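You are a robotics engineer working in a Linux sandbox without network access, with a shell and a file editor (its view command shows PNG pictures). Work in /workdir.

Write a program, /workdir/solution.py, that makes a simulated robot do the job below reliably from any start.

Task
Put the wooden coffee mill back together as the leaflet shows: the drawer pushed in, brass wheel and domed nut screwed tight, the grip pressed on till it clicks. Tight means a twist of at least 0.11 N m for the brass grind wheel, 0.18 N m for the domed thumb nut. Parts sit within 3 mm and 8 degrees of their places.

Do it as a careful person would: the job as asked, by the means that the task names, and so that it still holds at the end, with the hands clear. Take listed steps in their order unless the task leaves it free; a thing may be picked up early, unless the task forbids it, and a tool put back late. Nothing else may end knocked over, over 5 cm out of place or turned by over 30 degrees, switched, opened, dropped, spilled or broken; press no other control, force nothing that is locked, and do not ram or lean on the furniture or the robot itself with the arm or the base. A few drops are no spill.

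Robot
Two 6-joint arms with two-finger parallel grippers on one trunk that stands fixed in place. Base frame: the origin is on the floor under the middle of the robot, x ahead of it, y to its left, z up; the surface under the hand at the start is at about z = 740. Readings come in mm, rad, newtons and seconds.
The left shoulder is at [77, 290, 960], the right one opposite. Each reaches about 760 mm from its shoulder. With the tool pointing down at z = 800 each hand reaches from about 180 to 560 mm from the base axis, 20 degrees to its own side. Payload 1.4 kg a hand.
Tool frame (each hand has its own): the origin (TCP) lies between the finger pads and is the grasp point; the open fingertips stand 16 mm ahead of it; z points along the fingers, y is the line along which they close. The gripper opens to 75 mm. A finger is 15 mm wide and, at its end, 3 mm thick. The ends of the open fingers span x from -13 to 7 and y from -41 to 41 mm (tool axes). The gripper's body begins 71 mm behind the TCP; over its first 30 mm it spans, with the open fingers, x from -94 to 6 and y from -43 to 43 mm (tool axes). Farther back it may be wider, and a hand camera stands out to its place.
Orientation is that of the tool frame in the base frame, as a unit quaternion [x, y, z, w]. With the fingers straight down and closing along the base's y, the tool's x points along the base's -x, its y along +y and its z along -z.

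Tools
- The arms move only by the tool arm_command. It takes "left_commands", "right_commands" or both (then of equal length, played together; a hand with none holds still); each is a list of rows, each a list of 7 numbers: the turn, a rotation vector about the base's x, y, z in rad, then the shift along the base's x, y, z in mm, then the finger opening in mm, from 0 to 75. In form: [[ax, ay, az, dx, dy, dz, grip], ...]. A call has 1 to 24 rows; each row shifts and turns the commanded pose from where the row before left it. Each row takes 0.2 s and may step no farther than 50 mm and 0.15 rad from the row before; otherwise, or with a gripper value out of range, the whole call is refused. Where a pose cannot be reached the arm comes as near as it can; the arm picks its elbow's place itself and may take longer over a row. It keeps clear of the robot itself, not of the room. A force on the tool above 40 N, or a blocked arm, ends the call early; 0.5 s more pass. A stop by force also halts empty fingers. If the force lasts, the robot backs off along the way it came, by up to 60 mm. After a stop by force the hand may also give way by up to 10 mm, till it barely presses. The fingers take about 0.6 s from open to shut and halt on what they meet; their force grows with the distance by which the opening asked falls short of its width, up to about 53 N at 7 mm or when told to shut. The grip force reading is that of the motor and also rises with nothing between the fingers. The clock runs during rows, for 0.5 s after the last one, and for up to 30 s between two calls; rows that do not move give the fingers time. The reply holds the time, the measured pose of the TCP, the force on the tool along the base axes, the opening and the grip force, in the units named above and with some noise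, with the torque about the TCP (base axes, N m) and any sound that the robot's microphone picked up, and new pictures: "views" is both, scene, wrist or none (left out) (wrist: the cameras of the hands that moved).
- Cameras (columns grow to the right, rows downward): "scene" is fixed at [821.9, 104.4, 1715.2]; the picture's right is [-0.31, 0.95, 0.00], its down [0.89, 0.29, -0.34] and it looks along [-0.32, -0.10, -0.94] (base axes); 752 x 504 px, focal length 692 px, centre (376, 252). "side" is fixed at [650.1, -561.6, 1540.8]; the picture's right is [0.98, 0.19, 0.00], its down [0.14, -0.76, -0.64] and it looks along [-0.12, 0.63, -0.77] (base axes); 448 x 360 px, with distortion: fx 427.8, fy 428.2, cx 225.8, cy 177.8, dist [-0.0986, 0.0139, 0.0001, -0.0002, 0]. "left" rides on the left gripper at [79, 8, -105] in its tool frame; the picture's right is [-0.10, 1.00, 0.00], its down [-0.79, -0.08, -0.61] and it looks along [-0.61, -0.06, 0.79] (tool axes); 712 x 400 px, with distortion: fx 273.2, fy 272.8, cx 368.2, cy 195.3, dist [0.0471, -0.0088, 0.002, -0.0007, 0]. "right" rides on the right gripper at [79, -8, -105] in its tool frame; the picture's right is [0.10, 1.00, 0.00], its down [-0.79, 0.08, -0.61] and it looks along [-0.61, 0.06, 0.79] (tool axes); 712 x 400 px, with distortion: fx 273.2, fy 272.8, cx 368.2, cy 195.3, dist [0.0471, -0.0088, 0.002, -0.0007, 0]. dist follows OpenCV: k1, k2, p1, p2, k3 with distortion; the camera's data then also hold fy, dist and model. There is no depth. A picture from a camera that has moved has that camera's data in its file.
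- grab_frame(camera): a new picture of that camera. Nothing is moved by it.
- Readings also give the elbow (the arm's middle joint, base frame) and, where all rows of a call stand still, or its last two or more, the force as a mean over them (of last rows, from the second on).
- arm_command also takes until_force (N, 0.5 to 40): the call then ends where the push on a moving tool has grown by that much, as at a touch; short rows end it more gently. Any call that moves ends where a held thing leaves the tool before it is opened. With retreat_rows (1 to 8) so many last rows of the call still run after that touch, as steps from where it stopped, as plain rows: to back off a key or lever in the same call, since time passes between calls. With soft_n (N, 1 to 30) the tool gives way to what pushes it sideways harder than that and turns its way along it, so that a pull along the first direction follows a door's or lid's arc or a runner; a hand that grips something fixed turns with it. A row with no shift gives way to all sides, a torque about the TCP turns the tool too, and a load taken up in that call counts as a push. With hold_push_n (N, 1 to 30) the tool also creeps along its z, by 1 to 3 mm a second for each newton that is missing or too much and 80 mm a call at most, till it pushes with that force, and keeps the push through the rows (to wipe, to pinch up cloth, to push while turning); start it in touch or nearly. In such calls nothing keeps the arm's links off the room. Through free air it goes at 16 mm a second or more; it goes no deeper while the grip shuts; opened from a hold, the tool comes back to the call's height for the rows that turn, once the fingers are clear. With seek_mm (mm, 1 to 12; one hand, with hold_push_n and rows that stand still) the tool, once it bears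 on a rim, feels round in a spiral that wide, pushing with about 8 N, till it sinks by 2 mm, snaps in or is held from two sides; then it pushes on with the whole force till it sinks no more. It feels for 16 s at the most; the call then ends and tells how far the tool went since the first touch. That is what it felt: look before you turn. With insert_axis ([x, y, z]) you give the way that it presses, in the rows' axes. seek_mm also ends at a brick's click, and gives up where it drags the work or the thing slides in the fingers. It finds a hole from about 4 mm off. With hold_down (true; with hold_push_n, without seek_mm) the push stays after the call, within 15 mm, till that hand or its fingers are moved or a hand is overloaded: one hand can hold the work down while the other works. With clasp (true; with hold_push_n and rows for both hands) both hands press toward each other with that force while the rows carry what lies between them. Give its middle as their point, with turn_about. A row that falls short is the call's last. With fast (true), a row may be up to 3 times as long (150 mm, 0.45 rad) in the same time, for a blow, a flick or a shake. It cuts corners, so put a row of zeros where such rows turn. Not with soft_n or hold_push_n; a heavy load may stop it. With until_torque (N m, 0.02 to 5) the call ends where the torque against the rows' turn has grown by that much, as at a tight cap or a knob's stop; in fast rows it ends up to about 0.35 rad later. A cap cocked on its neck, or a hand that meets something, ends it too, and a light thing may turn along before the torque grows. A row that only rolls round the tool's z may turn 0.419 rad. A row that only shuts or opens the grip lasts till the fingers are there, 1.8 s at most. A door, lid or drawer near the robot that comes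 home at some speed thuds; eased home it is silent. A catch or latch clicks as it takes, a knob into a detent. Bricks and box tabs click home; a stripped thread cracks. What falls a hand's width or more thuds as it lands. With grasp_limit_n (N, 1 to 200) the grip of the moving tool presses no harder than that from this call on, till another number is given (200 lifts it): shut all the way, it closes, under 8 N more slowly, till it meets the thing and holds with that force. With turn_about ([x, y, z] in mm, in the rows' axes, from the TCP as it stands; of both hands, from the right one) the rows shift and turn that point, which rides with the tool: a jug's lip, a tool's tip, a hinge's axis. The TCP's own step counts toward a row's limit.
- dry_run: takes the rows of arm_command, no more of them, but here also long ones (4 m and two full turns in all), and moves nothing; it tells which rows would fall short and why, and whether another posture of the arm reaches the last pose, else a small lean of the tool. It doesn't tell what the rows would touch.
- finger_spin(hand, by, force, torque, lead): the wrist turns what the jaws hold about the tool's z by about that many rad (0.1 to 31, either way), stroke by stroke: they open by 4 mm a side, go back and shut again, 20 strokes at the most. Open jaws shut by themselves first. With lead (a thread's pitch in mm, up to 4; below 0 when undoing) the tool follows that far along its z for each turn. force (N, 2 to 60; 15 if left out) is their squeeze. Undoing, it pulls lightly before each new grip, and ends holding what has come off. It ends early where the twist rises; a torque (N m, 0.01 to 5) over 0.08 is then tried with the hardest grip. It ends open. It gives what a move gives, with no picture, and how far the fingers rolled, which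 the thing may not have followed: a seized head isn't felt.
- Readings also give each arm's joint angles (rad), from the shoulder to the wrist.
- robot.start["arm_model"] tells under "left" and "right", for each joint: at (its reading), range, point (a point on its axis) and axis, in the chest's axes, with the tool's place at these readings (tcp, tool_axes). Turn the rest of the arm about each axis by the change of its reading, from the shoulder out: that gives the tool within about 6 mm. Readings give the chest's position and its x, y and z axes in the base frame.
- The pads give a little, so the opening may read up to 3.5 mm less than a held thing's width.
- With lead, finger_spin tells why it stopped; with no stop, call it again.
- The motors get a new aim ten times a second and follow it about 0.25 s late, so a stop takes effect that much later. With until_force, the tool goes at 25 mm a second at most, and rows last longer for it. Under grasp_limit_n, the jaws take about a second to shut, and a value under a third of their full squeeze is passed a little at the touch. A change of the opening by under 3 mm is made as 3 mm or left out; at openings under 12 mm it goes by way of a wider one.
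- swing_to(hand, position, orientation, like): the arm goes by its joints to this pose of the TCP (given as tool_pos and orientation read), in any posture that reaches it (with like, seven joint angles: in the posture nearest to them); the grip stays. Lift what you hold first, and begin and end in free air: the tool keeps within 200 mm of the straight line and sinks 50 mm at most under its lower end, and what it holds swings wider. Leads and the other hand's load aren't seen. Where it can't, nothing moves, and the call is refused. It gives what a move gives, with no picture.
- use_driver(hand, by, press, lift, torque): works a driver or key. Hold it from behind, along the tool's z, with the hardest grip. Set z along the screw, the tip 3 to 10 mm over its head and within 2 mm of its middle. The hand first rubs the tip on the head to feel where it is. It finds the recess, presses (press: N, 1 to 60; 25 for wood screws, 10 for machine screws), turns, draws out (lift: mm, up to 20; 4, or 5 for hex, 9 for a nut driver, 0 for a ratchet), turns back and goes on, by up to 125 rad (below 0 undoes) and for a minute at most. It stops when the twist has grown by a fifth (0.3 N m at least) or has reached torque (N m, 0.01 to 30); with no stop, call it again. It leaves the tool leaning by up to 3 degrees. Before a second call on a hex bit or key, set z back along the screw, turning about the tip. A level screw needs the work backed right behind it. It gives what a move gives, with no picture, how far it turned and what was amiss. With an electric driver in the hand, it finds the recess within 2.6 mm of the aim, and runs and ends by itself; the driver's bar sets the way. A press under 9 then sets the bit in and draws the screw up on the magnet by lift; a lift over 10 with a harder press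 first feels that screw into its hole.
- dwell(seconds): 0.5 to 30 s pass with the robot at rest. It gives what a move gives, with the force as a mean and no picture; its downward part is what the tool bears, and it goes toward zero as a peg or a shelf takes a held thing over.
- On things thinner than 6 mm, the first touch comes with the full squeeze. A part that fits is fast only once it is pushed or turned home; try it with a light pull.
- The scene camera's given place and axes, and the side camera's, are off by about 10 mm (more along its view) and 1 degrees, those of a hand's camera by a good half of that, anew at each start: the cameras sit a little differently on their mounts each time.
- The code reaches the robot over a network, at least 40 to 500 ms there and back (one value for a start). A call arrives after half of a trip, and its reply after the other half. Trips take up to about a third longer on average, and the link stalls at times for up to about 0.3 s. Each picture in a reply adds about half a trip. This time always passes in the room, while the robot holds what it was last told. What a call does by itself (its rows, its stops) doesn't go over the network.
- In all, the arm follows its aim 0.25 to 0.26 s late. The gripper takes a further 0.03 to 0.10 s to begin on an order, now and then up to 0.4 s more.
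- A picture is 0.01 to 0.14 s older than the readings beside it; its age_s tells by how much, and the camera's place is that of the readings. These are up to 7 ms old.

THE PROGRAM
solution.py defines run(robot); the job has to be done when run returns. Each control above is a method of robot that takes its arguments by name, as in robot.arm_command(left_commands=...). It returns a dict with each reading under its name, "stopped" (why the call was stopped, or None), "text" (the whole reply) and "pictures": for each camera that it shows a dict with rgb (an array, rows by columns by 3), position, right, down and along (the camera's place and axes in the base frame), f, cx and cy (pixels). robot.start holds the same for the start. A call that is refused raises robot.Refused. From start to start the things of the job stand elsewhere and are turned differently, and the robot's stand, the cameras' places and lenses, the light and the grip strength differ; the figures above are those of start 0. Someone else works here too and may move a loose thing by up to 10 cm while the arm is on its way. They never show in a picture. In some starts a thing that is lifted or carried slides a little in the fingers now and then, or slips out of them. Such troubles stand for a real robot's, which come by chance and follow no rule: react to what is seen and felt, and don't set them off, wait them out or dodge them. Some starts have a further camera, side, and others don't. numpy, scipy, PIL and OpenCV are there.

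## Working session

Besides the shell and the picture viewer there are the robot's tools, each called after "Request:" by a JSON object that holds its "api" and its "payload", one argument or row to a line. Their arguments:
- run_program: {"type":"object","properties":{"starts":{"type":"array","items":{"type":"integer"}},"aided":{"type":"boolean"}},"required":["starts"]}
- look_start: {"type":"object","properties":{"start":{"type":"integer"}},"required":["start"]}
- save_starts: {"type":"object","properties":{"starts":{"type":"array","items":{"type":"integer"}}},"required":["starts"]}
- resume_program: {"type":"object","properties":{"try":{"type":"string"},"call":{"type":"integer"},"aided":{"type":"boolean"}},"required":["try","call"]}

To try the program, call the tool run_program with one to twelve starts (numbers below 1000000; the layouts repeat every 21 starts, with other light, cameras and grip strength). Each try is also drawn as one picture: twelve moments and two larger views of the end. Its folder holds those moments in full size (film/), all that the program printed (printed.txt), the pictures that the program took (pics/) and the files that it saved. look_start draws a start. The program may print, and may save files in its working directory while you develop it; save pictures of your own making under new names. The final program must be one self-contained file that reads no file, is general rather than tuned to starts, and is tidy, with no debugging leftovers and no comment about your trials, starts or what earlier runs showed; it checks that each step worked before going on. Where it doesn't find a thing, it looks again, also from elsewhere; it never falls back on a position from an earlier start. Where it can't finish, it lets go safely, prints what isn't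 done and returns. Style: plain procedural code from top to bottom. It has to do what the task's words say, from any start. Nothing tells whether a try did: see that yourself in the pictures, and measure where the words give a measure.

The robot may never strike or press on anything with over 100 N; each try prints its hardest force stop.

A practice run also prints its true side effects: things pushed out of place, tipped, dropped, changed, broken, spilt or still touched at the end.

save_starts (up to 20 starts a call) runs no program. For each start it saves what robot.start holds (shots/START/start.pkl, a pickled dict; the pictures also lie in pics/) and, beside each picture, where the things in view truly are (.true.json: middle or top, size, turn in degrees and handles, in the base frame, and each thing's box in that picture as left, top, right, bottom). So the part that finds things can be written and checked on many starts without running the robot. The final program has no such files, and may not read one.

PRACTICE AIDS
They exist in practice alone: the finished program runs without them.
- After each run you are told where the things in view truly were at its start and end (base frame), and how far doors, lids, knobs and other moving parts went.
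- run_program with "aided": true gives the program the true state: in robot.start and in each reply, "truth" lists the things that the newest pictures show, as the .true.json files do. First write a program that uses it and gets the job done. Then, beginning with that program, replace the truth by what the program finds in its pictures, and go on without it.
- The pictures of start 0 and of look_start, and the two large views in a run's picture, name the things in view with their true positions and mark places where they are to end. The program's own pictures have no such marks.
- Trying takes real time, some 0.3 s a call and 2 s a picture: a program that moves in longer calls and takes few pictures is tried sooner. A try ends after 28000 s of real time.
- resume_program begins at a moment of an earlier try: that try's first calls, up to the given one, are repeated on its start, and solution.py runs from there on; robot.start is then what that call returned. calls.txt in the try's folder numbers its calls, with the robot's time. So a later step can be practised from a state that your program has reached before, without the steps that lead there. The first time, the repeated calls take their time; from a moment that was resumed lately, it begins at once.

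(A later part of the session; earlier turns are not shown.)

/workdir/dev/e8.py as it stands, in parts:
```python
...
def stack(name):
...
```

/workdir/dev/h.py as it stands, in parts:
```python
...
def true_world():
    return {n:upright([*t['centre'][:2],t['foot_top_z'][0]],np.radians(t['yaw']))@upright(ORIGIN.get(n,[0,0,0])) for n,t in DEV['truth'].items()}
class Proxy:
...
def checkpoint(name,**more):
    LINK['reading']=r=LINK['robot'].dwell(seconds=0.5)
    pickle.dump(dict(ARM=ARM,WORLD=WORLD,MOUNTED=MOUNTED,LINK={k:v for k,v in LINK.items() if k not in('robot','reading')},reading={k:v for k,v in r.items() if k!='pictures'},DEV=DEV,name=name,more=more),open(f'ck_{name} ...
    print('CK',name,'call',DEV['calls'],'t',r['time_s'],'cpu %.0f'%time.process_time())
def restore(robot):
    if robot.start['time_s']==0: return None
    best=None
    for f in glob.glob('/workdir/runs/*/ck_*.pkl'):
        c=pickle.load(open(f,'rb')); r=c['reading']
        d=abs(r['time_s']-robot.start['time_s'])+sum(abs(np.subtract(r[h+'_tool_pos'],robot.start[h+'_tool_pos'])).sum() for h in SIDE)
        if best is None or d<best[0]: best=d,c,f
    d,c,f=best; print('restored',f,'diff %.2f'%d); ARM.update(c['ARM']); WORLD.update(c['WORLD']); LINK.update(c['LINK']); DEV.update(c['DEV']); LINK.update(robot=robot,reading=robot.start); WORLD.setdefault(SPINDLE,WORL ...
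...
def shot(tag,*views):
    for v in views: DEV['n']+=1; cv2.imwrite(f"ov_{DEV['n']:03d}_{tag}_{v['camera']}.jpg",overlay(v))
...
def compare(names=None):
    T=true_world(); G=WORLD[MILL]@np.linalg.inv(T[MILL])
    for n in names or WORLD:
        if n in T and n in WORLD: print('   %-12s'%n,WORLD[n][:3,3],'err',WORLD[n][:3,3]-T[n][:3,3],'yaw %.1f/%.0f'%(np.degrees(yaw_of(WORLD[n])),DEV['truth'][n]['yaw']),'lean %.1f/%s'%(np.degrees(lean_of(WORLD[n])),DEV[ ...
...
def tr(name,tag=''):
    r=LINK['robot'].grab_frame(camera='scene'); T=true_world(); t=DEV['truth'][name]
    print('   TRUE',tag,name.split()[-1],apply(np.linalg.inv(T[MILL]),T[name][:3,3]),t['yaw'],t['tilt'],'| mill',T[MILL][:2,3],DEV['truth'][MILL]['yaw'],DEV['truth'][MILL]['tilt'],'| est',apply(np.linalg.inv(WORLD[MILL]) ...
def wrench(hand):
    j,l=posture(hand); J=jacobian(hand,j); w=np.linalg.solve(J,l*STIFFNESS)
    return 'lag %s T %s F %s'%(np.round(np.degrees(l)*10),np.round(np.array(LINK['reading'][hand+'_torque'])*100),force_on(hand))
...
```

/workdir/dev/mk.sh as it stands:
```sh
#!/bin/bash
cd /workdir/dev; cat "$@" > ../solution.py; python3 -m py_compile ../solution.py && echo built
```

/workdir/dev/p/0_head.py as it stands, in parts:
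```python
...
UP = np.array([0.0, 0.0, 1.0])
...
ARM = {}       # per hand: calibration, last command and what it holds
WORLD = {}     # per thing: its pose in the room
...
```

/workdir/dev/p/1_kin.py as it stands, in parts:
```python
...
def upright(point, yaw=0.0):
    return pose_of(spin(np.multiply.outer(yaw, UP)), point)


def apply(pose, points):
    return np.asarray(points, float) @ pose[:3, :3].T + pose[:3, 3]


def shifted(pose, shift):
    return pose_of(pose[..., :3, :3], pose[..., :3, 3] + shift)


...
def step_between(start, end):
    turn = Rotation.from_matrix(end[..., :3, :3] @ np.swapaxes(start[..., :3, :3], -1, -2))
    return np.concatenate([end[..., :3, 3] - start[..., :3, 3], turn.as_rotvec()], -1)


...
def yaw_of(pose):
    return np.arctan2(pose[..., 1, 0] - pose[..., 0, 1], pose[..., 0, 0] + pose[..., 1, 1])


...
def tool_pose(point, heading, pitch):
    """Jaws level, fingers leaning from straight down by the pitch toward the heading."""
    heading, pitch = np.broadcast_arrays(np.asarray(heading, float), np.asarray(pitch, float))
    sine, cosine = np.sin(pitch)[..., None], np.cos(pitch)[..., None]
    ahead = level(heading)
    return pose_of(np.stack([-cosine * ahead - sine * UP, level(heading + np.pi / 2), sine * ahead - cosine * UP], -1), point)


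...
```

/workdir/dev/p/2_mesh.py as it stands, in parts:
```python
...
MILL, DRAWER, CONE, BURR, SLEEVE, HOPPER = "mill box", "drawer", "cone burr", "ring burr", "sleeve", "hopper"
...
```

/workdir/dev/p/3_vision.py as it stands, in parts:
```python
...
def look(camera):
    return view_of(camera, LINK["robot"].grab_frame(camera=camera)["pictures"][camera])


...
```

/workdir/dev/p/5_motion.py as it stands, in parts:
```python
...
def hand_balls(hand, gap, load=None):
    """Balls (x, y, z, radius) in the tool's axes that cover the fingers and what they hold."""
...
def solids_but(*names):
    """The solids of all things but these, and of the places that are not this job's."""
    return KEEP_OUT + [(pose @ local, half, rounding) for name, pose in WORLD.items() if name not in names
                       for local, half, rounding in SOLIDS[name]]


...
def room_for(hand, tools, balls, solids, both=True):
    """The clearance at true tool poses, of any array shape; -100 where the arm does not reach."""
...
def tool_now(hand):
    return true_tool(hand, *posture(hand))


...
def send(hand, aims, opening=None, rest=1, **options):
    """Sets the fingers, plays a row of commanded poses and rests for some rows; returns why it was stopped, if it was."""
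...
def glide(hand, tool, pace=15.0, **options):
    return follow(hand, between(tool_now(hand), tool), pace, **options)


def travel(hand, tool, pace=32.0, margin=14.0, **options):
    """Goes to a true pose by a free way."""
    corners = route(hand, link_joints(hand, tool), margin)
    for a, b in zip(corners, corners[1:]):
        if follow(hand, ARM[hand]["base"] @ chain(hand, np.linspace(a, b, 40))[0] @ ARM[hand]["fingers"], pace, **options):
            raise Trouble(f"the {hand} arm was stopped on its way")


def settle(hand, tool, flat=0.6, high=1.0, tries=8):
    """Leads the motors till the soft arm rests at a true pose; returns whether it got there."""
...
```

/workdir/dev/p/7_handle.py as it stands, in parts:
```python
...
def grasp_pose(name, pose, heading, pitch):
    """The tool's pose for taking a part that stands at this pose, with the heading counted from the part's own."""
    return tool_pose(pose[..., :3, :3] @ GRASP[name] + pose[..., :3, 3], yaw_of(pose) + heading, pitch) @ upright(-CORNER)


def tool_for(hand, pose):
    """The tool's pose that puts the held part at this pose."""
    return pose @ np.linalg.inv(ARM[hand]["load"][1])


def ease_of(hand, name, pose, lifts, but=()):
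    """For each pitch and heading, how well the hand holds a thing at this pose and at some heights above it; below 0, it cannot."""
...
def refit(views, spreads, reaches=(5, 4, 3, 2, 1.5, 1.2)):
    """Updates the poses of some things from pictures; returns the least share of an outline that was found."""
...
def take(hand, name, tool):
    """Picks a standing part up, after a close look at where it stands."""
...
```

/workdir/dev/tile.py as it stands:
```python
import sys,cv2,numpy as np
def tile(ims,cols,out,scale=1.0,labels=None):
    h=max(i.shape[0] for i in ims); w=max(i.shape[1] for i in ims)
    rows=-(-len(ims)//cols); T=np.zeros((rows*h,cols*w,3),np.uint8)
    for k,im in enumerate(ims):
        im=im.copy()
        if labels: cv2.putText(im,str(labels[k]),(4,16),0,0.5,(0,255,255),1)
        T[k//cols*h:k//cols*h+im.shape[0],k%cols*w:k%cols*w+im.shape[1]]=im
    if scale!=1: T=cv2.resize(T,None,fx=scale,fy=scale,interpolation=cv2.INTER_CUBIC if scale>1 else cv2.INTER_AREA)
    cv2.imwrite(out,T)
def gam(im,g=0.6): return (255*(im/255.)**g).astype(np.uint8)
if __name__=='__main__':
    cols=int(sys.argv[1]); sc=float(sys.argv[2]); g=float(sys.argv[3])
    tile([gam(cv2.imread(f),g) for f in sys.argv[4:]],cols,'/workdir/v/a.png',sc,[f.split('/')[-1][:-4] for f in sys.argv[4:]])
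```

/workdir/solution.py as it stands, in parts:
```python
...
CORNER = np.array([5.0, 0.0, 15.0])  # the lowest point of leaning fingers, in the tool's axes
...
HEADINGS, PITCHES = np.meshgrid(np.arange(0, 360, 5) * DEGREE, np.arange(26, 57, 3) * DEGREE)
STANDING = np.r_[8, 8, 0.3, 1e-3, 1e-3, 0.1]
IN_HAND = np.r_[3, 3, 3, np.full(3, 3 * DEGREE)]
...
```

View /workdir/v/a.png

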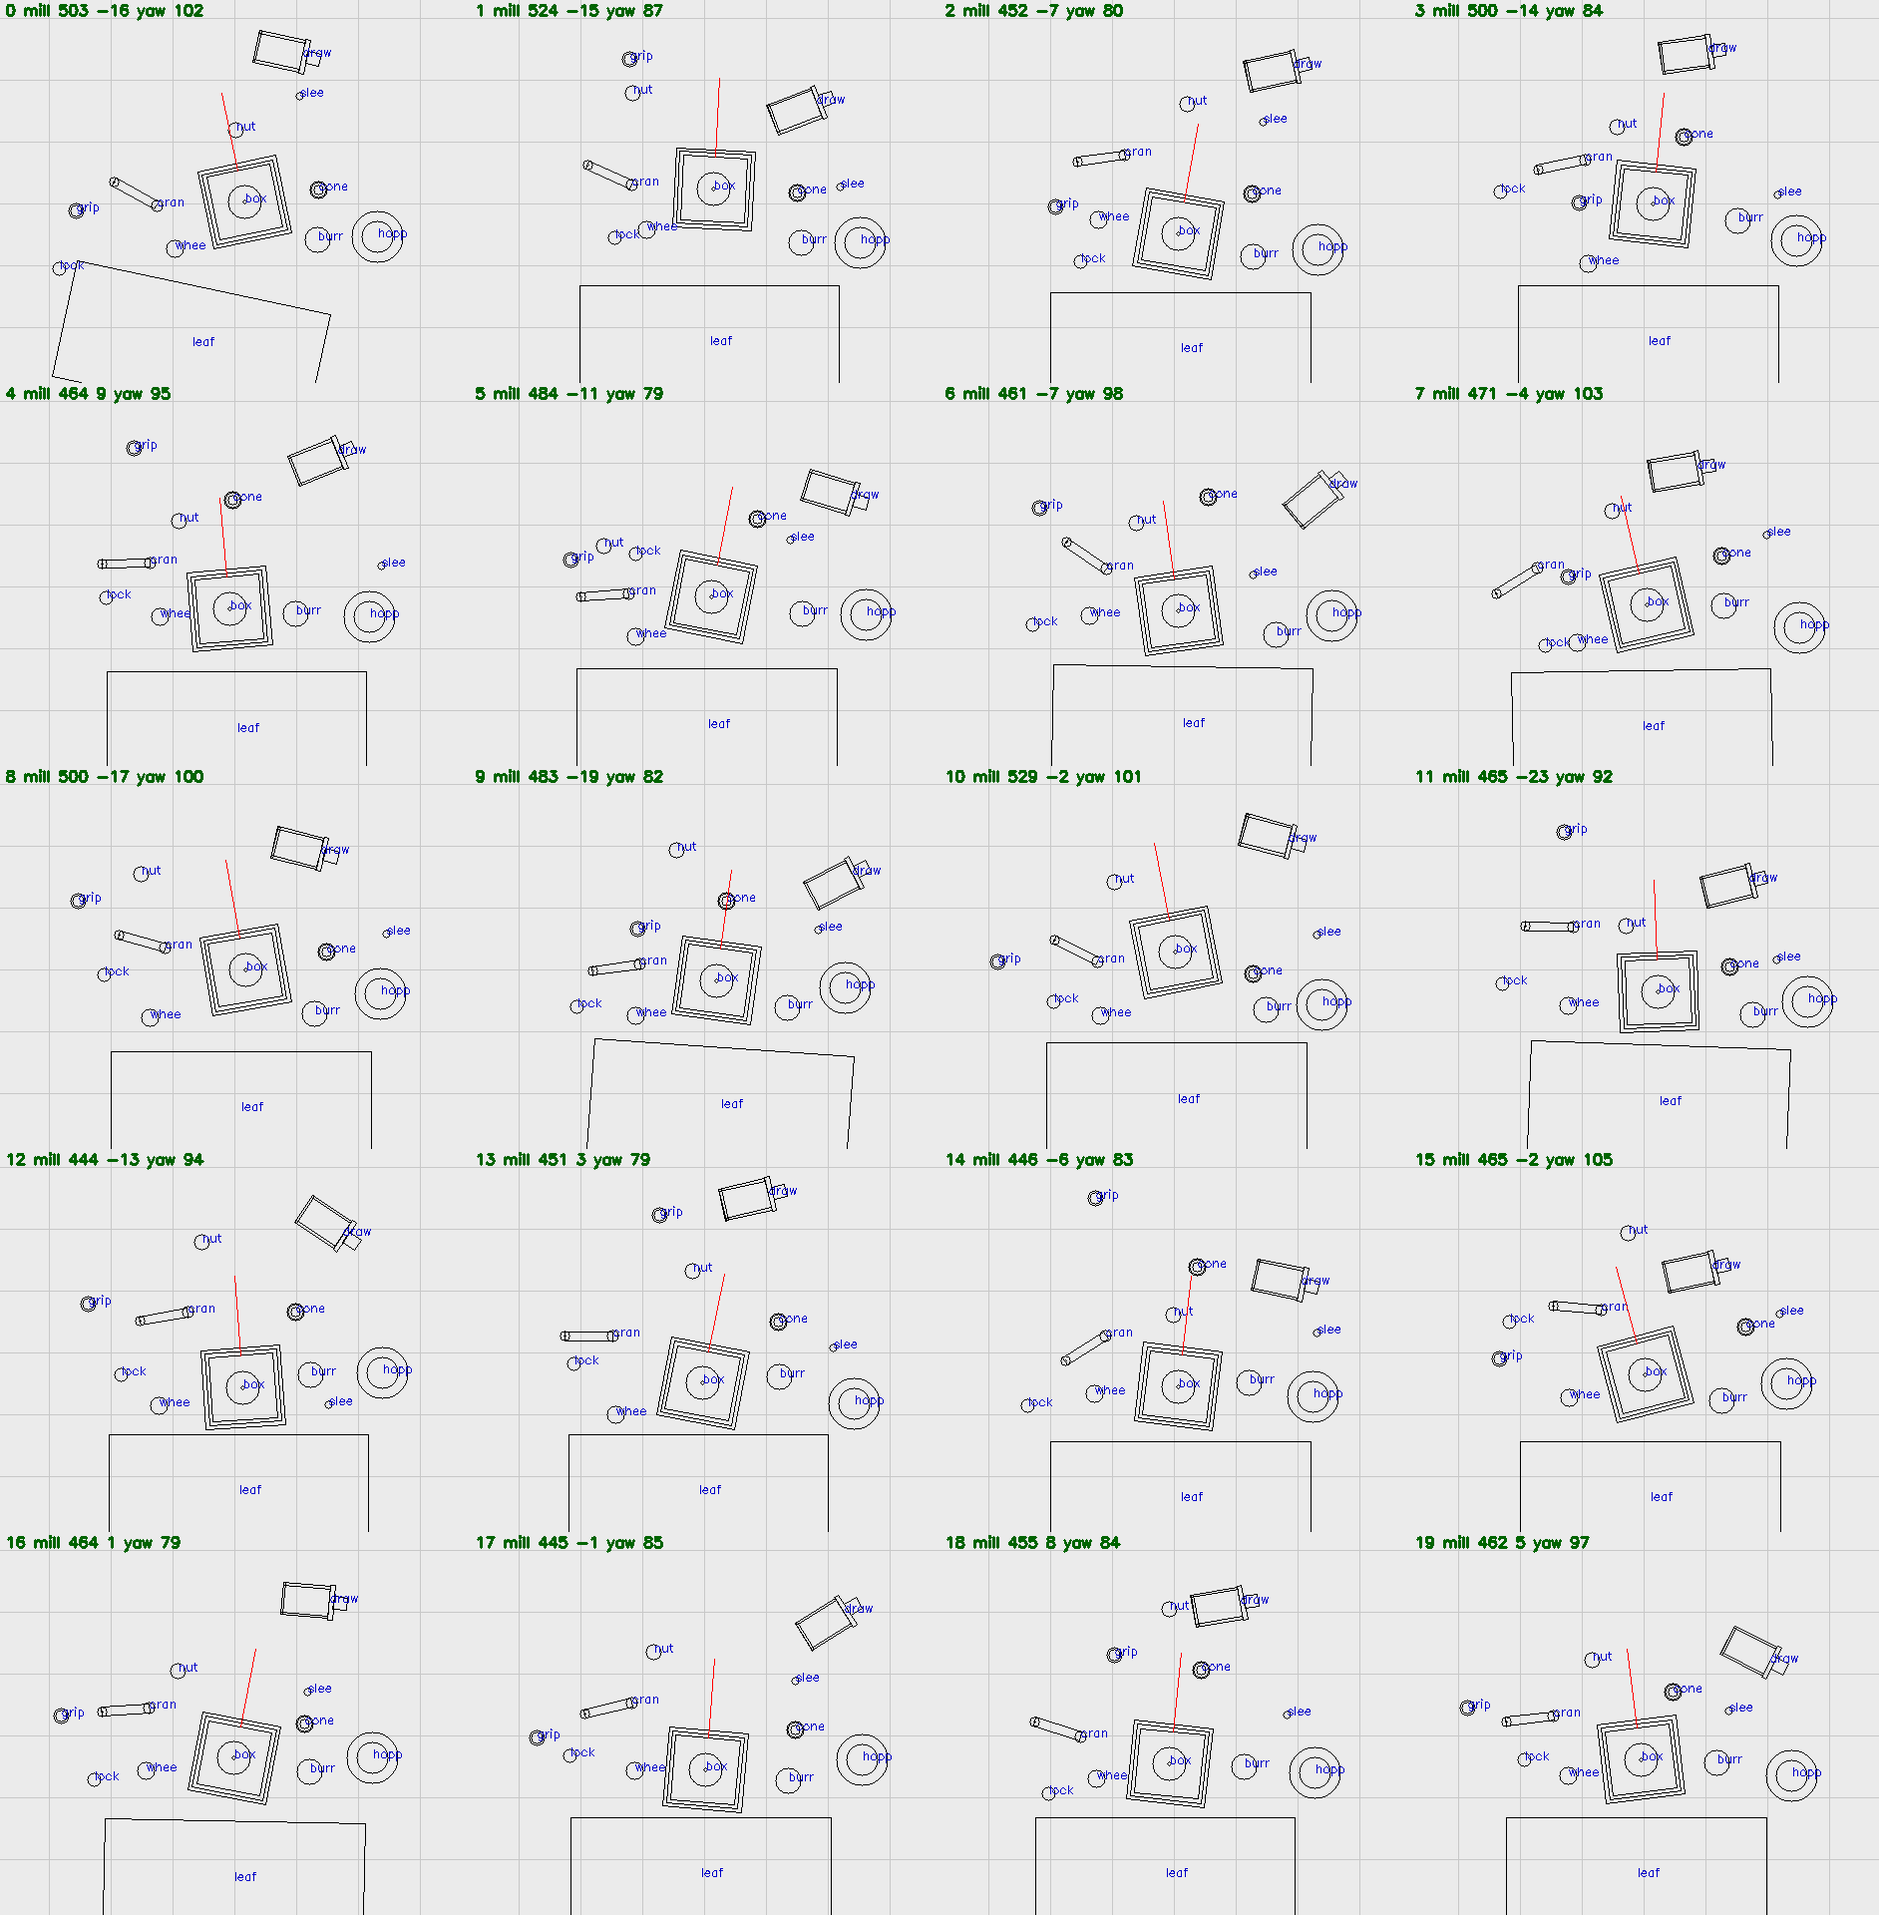

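```bash
cd /workdir/dev; cp -r p old/p_ctx3; cat > e16.py <<'E'
def drawer_pose(mill, out, lift=0.0):
    return mill @ upright(np.stack(np.broadcast_arrays(0.0, -52.0 - out, 15.0 + lift), -1))
def run(robot):
    robot=Proxy(robot); done=restore(robot); hand='right'
    compare()
    taking=ease_of(hand,DRAWER,WORLD[DRAWER],(0,40))[:,0]
    placing=np.min([ease_of(hand,DRAWER,drawer_pose(WORLD[MILL],d,2),(0,))[:,0] for d in (92,60,32)],axis=0)
    print(taking,placing)
    k=(taking+placing).argmax(); tool=grasp_pose(DRAWER,WORLD[DRAWER],0,PITCHES[k,0]); print(np.degrees(PITCHES[k,0]))
    take(hand,DRAWER,tool); tr(DRAWER)
    travel(hand,tool_for(hand,drawer_pose(WORLD[MILL],100,32)),20); glide(hand,tool_for(hand,drawer_pose(WORLD[MILL],92,3)),6,rest=2)
    v=look(hand); b=WORLD[DRAWER]; print(refit([v],{DRAWER:IN_HAND,MILL:STANDING*[.3,.3,1,1,1,.3]},(7,5,4,3,2,1.5,1.2))); shot('hold',v); d=step_between(b,WORLD[DRAWER]); print(d[:3],np.degrees(d[3:]))
    ARM[hand]['load']=DRAWER,np.linalg.inv(tool_now(hand))@WORLD[DRAWER]; tr(DRAWER)
    print(settle(hand,tool_for(hand,drawer_pose(WORLD[MILL],86,2.5)),1,1,4)); tr(DRAWER)
    for d in (72,60,46,32):
        glide(hand,tool_for(hand,drawer_pose(WORLD[MILL],d,2)),4); tr(DRAWER,d); print(wrench(hand))
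    shot('in',look(hand))
    ARM[hand]['load']=None; send(hand,[],WIDTH[DRAWER]+11); tr(DRAWER,'open')
    T=tool_now(hand); glide(hand,shifted(T,32*UP-10*WORLD[MILL][:3,1]*0),6); tr(DRAWER,'up'); shot('up',look(hand))
    checkpoint('drawer_half')
E
./mk.sh p/*.py h.py e16.py
```

```text
built
```

Request:
{"api": "resume_program", "payload": {
  "try": "030_start1",
  "call": 93,
  "aided": true
}}

```text
start 1: the program ran to its end; ended at 220 s after 35 calls; force stops 0; side effects: none; picture: runs/031_start1/film.png
truly, at the start (base frame, mm): table mill box middle [524.0, -15.0, 835.0], turned 87.0 degrees; cone burr middle [518.0, -150.0, 753.0], turned 118.0 degrees; ring burr middle [438.0, -157.0, 750.0], turned 74.0 degrees; white sleeve middle [528.0, -219.0, 751.0], turned 88.0 degrees; green hopper middle [437.0, -252.0, 764.0], turned 90.0 degrees; red lock ring middle [446.0, 145.0, 744.0], turned 80.0 degrees; black crank middle [547.0, 153.0, 751.0], turned 66.0 degrees; grounds tray middle [655.0, -159.0, 759.0], turned 21.0 degrees; brass grind wheel middle [458.0, 93.0, 746.0], turned 105.0 degrees; domed thumb nut middle [679.0, 117.0, 751.0], turned 68.0 degrees; wooden crank grip middle [734.0, 121.0, 759.0], turned 99.0 degrees; leaflet middle [261.0, -620.0, 873.0], turned 90.0 degrees; blue clock rim middle [490.0, -415.0, 749.0], turned 90.0 degrees; deck board middle [380.0, 730.0, 747.0], turned 180.0 degrees; tide clock case middle [515.0, -620.0, 760.0], turned 90.0 degrees
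truly, at the end (base frame, mm): table mill box middle [505.0, -3.0, 835.0], turned 51.0 degrees; cone burr middle [518.0, -150.0, 753.0], turned 118.0 degrees; ring burr middle [438.0, -157.0, 750.0], turned 74.0 degrees; white sleeve middle [528.0, -219.0, 751.0], turned 88.0 degrees; green hopper middle [437.0, -252.0, 764.0], turned 90.0 degrees; red lock ring middle [446.0, 145.0, 744.0], turned 80.0 degrees; black crank middle [547.0, 153.0, 751.0], turned 66.0 degrees; grounds tray middle [555.0, -44.0, 773.0], turned 52.0 degrees; brass grind wheel middle [458.0, 93.0, 746.0], turned 105.0 degrees; domed thumb nut middle [679.0, 117.0, 751.0], turned 68.0 degrees; wooden crank grip middle [734.0, 121.0, 759.0], turned 99.0 degrees; leaflet middle [269.0, 2.0, 873.0], turned 88.0 degrees; red clock hand middle [633.0, -393.0, 746.0], turned 160.0 degrees; blue clock rim middle [490.0, -415.0, 749.0], turned 90.0 degrees; clock cell middle [644.0, -485.0, 755.0], turned 90.0 degrees; cell cradle middle [645.0, -485.0, 747.0], turned 90.0 degrees
rt1/ck_turned.pkl diff 0.30
   mill box     [504.8  -2.7 740. ] err [-0.2  0.3 -0. ] yaw 51.1/51 lean 0.0/0
   cone burr    [ 517.8 -150.   739.6] err [-0.2  0.  -0.4] yaw 117.1/118 lean 0.0/0
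   ring burr    [ 438.3 -157.4  739.9] err [ 0.3 -0.4 -0.1] yaw 74.6/74 lean 0.0/0
   sleeve       [ 528.1 -219.5  739.6] err [ 0.1 -0.5 -0.4] yaw 87.1/88 lean 0.0/0
   hopper       [ 437.5 -252.5  739.7] err [ 0.5 -0.5 -0.3] yaw 90.5/90 lean 0.1/0
   lock ring    [444.8 145.2 740.2] err [-1.2  0.2  0.2] yaw 84.0/80 lean 0.0/0
   crank        [530.5 119.3 740.3] err [-1.1  1.   0.3] yaw 65.5/66 lean 0.1/0
   drawer       [ 663.  -181.   739.6] err [-0.5 -0.  -0.4] yaw 21.6/21 lean 0.2/0
   brass wheel  [457.3  92.9 740.3] err [-0.7 -0.1  0.3] yaw 106.0/105 lean 0.0/0
   domed nut    [679.  117.5 740.3] err [0.  0.5 0.3] yaw 65.7/68 lean 0.0/0
   grip         [734.6 122.5 740.2] err [0.6 1.5 0.2] yaw 99.2/99 lean 0.0/0
   leaflet      [268.8   2.  742.6] err [-0.2 -0.   2.6] yaw 88.6/88 lean 0.3/0
[-1000.  -1000.    141.5   142.3   142.8   143.    142.8   142.4   137.7   133.2 -1000.  -1000. ] [-1000.  -1000.    104.4   105.2  -898.5  -900.1  -901.6  -903.   -904.   -904.4 -1000.  -1000. ]
35.0
   shut [-1.1  0.1 -2. ] 29.1
   TRUE  drawer [ -36.5 -234.7   40. ] 21.0 0 | mill [505.  -3.] 51.0 0 | est [ -39.7 -235.    40.6]
0.4659400544959128
[-0.3  0.2 -0.1] [-0.1 -0.  -0.1]
   TRUE  drawer [  -0.5 -143.7   12. ] 51.0 0 | mill [505.  -3.] 51.0 0 | est [  -2.4 -143.    12.2]
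False
   TRUE  drawer [   2.5 -139.    20. ] 52.0 0 | mill [505.  -3.] 51.0 0 | est [   0.2 -138.6   19.6]
   TRUE 72 drawer [   0.2 -126.7   14. ] 52.0 1 | mill [505.  -3.] 51.0 0 | est [  -2.1 -125.4   14.1]
lag [  2. -10.   8. -10.  -1.   3.] T [-1.  0.  3.] F [ 0.9  0.  -1.2]
   TRUE 60 drawer [   0.8 -114.6   14. ] 52.0 1 | mill [505.  -3.] 51.0 0 | est [  -1.  -113.3   14.1]
lag [  2. -11.  10. -10.  -0.   2.] T [ 0. -1.  3.] F [1.  0.3 0.6]
   TRUE 46 drawer [  -0.1 -102.5   14. ] 52.0 0 | mill [505.  -3.] 51.0 0 | est [  -1.6 -101.3   14.6]
lag [ 4. -7.  1. -1. -3.  3.] T [ 3. -1. -4.] F [ 1.3  0.7 -0.8]
   TRUE 32 drawer [  0.  -88.3  14. ] 52.0 0 | mill [505.  -3.] 51.0 0 | est [ -0.9 -86.6  14.1]
lag [ 3. -8.  2. -1. -2.  2.] T [-2. -4.  0.] F [1.  0.5 0. ]
   TRUE open drawer [  0.  -88.3  14. ] 52.0 0 | mill [505.  -3.] 51.0 0 | est [ -0.9 -86.6  14.1]
   TRUE up drawer [  0.  -88.3  14. ] 52.0 0 | mill [505.  -3.] 51.0 0 | est [ -0.9 -86.6  14.1]
CK drawer_half call 128 t 219.8 cpu 1
```

```bash
cd /workdir/runs/031_start1; python3 ../../dev/tile.py 2 0.7 1 ov_*.jpg
```

```text
(no output)
```

View /workdir/v/a.png

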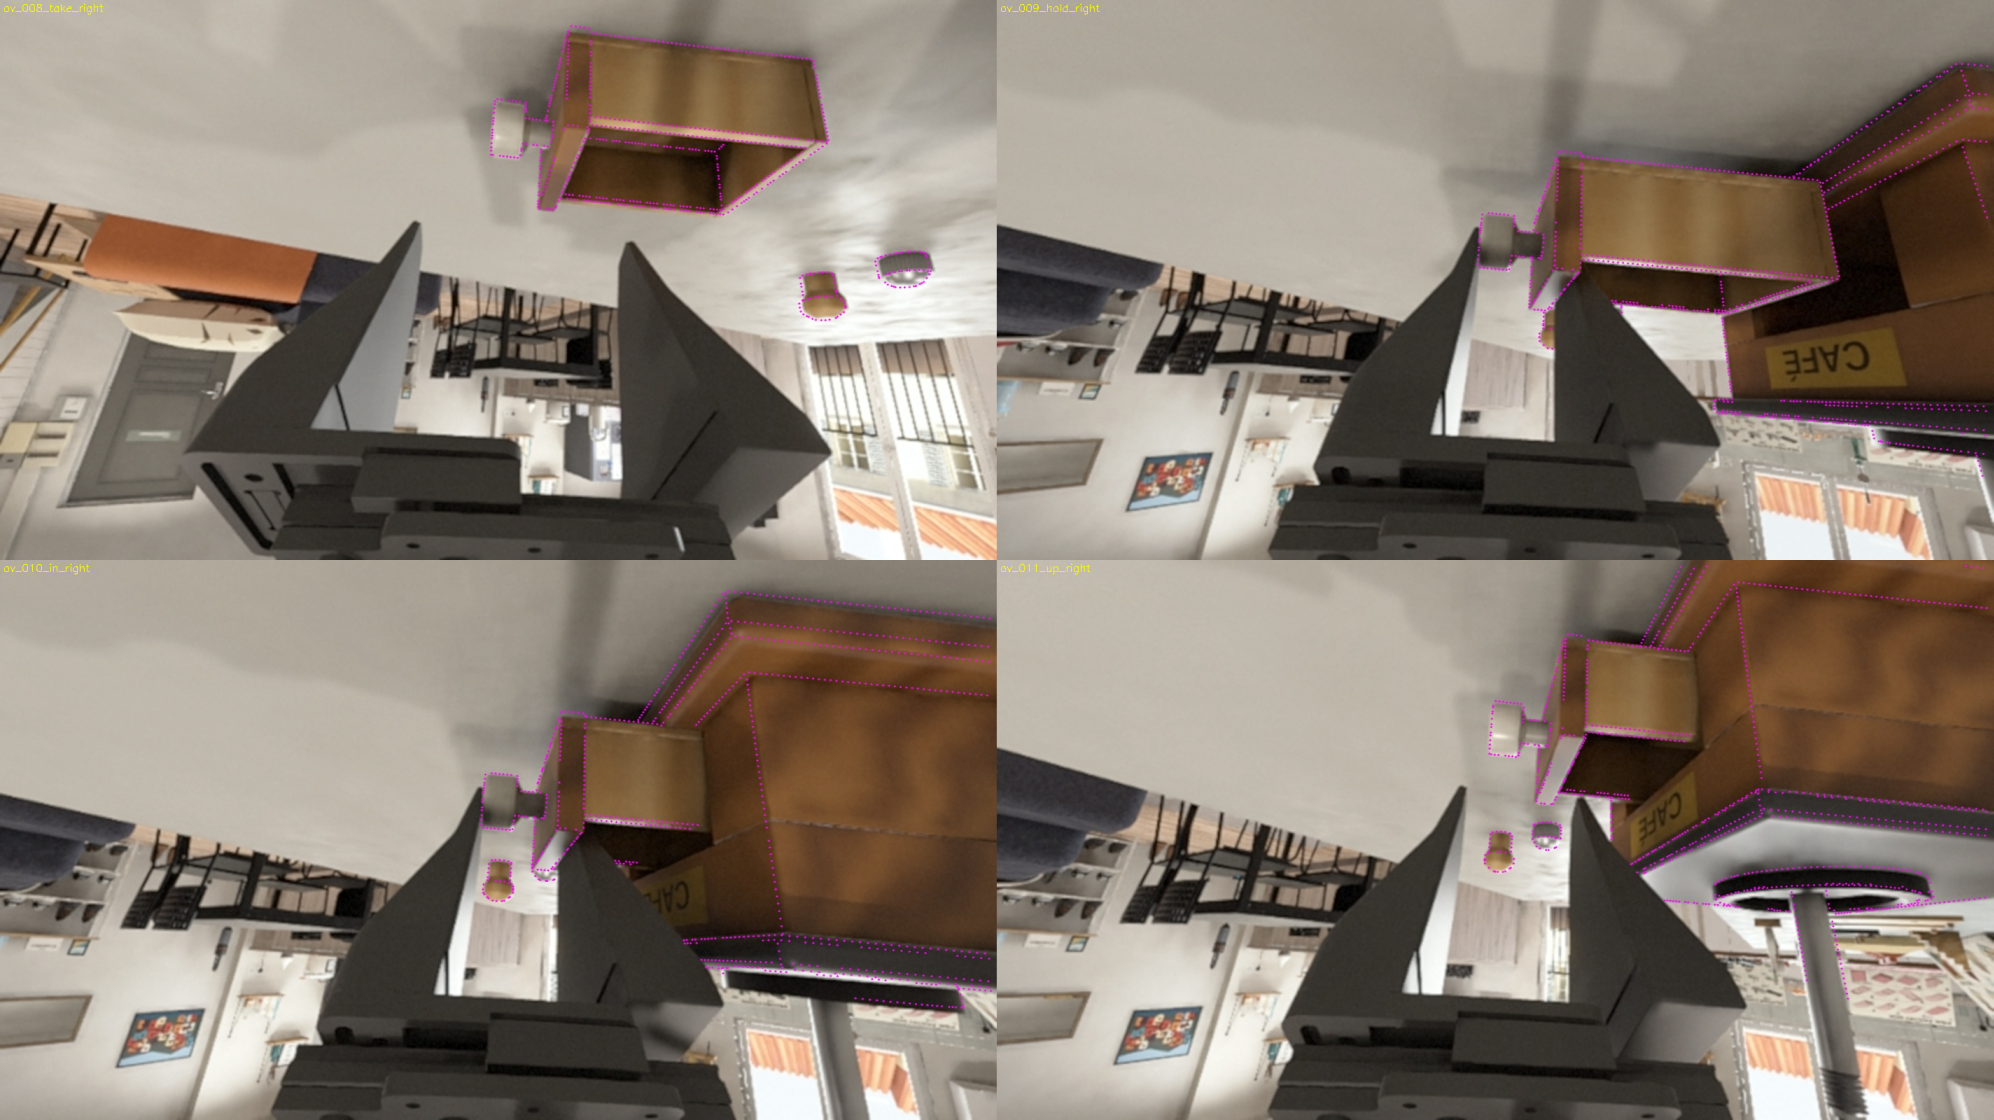

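```bash
cd /workdir/dev; cat > e17.py <<'E'
def drawer_pose(mill, out, lift=0.0):
    return mill @ upright(np.stack(np.broadcast_arrays(0.0, -52.0 - out, 14.0 + lift), -1))
def run(robot):
    robot=Proxy(robot); done=restore(robot); hand='right'
    def tools_at(d,H,P): return tool_pose(apply(drawer_pose(WORLD[MILL],d),[2,-32,16]),yaw_of(WORLD[MILL])+H,P)@upright(-CORNER)
    H,P=np.meshgrid(np.radians(np.arange(-10,51,5)),np.radians(np.arange(20,60,3)))
    room=np.min([room_for(hand,tools_at(d,H,P),hand_balls(hand,0),solids_but(DRAWER),False) for d in (46,20,-10)],axis=0)
    print(room.round().astype(int))
    k=np.unravel_index((np.minimum(room,15)-5*abs(H)).argmax(),room.shape); H,P=H[k],P[k]; print(np.degrees([H,P]))
    travel(hand,shifted(tools_at(50,H,P),30*UP),opening=0,grasp_limit_n=10); glide(hand,tools_at(46,H,P),6); settle(hand,tools_at(46,H,P),1.5,2,3)
    for d in (30,15,5,0,-4,-8,-12,-16,-20):
        glide(hand,tools_at(d,H,P),4); tr(DRAWER,d); print((np.linalg.inv(WORLD[MILL])@(tool_now(hand)-tools_at(d,H,P)))[:3,3],wrench(hand))
    glide(hand,tools_at(20,H,P),6,rest=2); tr(DRAWER); WORLD[DRAWER]=true_world()[DRAWER]; shot('home',look(hand))
E
./mk.sh p/*.py h.py e17.py
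```

```text
built
```

Request:
{"api": "resume_program", "payload": {
  "try": "031_start1",
  "call": 128,
  "aided": true
}}

```text
start 1: the program ran to its end; ended at 254 s after 25 calls; force stops 0; side effects: none; picture: runs/032_start1/film.png
truly, at the start (base frame, mm): table mill box middle [524.0, -15.0, 835.0], turned 87.0 degrees; cone burr middle [518.0, -150.0, 753.0], turned 118.0 degrees; ring burr middle [438.0, -157.0, 750.0], turned 74.0 degrees; white sleeve middle [528.0, -219.0, 751.0], turned 88.0 degrees; green hopper middle [437.0, -252.0, 764.0], turned 90.0 degrees; red lock ring middle [446.0, 145.0, 744.0], turned 80.0 degrees; black crank middle [547.0, 153.0, 751.0], turned 66.0 degrees; grounds tray middle [655.0, -159.0, 759.0], turned 21.0 degrees; brass grind wheel middle [458.0, 93.0, 746.0], turned 105.0 degrees; domed thumb nut middle [679.0, 117.0, 751.0], turned 68.0 degrees; wooden crank grip middle [734.0, 121.0, 759.0], turned 99.0 degrees; leaflet middle [261.0, -620.0, 873.0], turned 90.0 degrees; blue clock rim middle [490.0, -415.0, 749.0], turned 90.0 degrees; deck board middle [380.0, 730.0, 747.0], turned 180.0 degrees; tide clock case middle [515.0, -620.0, 760.0], turned 90.0 degrees
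truly, at the end (base frame, mm): table mill box middle [505.0, -3.0, 835.0], turned 51.0 degrees; cone burr middle [518.0, -150.0, 753.0], turned 118.0 degrees; ring burr middle [438.0, -157.0, 750.0], turned 74.0 degrees; white sleeve middle [528.0, -219.0, 751.0], turned 88.0 degrees; green hopper middle [437.0, -252.0, 764.0], turned 90.0 degrees; red lock ring middle [446.0, 145.0, 744.0], turned 80.0 degrees; black crank middle [547.0, 153.0, 751.0], turned 66.0 degrees; grounds tray middle [521.0, -16.0, 773.0], turned 51.0 degrees; brass grind wheel middle [458.0, 93.0, 746.0], turned 105.0 degrees; domed thumb nut middle [679.0, 117.0, 751.0], turned 68.0 degrees; wooden crank grip middle [734.0, 121.0, 759.0], turned 99.0 degrees; red clock hand middle [633.0, -393.0, 746.0], turned 160.0 degrees; leaflet middle [269.0, 2.0, 873.0], turned 88.0 degrees; blue clock rim middle [490.0, -415.0, 749.0], turned 90.0 degrees; clock cell middle [644.0, -485.0, 755.0], turned 90.0 degrees; cell cradle middle [645.0, -485.0, 747.0], turned 90.0 degrees
00 -100 -100 -100 -100 -100 -100]
 [  -5   -3   -2   -1    0    1 -100 -100 -100 -100 -100 -100 -100]
 [  -5   -3   -2    0    1    1    2 -100 -100 -100 -100 -100 -100]
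 [  -5   -3   -3   -1    1    2    2    2 -100 -100 -100 -100 -100]
 [  -5   -5   -4   -2    1    2    3    4    4 -100 -100 -100 -100]
 [  -7   -7   -5   -3    0    3    4    5    5 -100 -100 -100 -100]
 [  -9   -9   -7   -3    0    3    5    6    6 -100 -100 -100 -100]
 [ -12  -11   -7   -4    0    4    6    7    8    8 -100 -100 -100]
 [ -14  -12   -8   -3    1    4    6    8    9   10 -100 -100 -100]
 [ -13  -12   -8   -3    1    5    7    9   10   11 -100 -100 -100]
 [ -11  -11   -7   -3   -1   -2    3    5   10   13 -100 -100 -100]
 [ -11  -10   -8  -11   -6   -8   -2    1    7   11 -100 -100 -100]]
[35. 56.]
   TRUE 30 drawer [  0.3 -79.   14. ] 52.0 0 | mill [505.  -3.] 51.0 0 | est [ -0.9 -86.6  14.1]
[-0.8 -0.5 -2.5] lag [ 2. -4.  2.  1. -1.  1.] T [ 1. -3. -2.] F [ 1.  -0.2 -1. ]
   TRUE 15 drawer [  0.8 -67.   14. ] 52.0 0 | mill [505.  -3.] 51.0 0 | est [ -0.9 -86.6  14.1]
[-1.6 -3.3 -3.3] lag [ 4. -8.  7. -3. -2.  4.] T [ 2.  2. -5.] F [ 0.6 -0.3 -1. ]
   TRUE 5 drawer [  0.6 -55.6  14. ] 52.0 0 | mill [505.  -3.] 51.0 0 | est [ -0.9 -86.6  14.1]
[-1.4 -2.3 -2.2] lag [ 3. -8.  9. -7. -3.  6.] T [-2.  1.  4.] F [ 1.2  0.4 -0.3]
   TRUE 0 drawer [  0.4 -50.6  14. ] 52.0 0 | mill [505.  -3.] 51.0 0 | est [ -0.9 -86.6  14.1]
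[-1.3 -2.  -2.7] lag [ 3. -7.  5. -3. -2.  5.] T [-1. -1. -3.] F [ 1.2  0.  -0.2]
   TRUE -4 drawer [  0.9 -46.4  14. ] 52.0 0 | mill [505.  -3.] 51.0 0 | est [ -0.9 -86.6  14.1]
[-1.8 -1.8 -2.2] lag [ 3. -7.  7. -7. -3.  6.] T [-1.  3. -2.] F [ 1.3 -0.5 -0.2]
   TRUE -8 drawer [  1. -45.  14.] 52.0 0 | mill [505.  -3.] 51.0 0 | est [ -0.9 -86.6  14.1]
[-1.6 -4.2 -2.4] lag [ 4. -8. 10. -8. -1.  6.] T [ 2. -2.  1.] F [ 1.   0.6 -0.1]
   TRUE -12 drawer [ -0.  -44.2  14. ] 51.0 0 | mill [505.  -3.] 51.0 0 | est [ -0.9 -86.6  14.1]
[-2.2 -8.  -1.9] lag [ 6. -6.  9. -5.  6.  6.] T [ 2. -2.  0.] F [ 2.6 -1.8 -0.7]
   TRUE -16 drawer [ -0.8 -44.8  14. ] 51.0 0 | mill [505.  -3.] 51.0 0 | est [ -0.9 -86.6  14.1]
[ -2.7 -11.2  -2.3] lag [ 9. -5.  4.  4.  9.  5.] T [ 0.  3. -3.] F [ 1.  -0.9 -0.1]
   TRUE -20 drawer [ -0.8 -44.8  14. ] 51.0 0 | mill [505.  -3.] 51.0 0 | est [ -0.9 -86.6  14.1]
[ -2.8 -14.6  -2.1] lag [10. -4.  5.  6. 15.  7.] T [1. 2. 2.] F [ 2.6 -1.9 -1.1]
   TRUE  drawer [ -0.  -44.2  14. ] 51.0 0 | mill [505.  -3.] 51.0 0 | est [ -0.9 -86.6  14.1]
```

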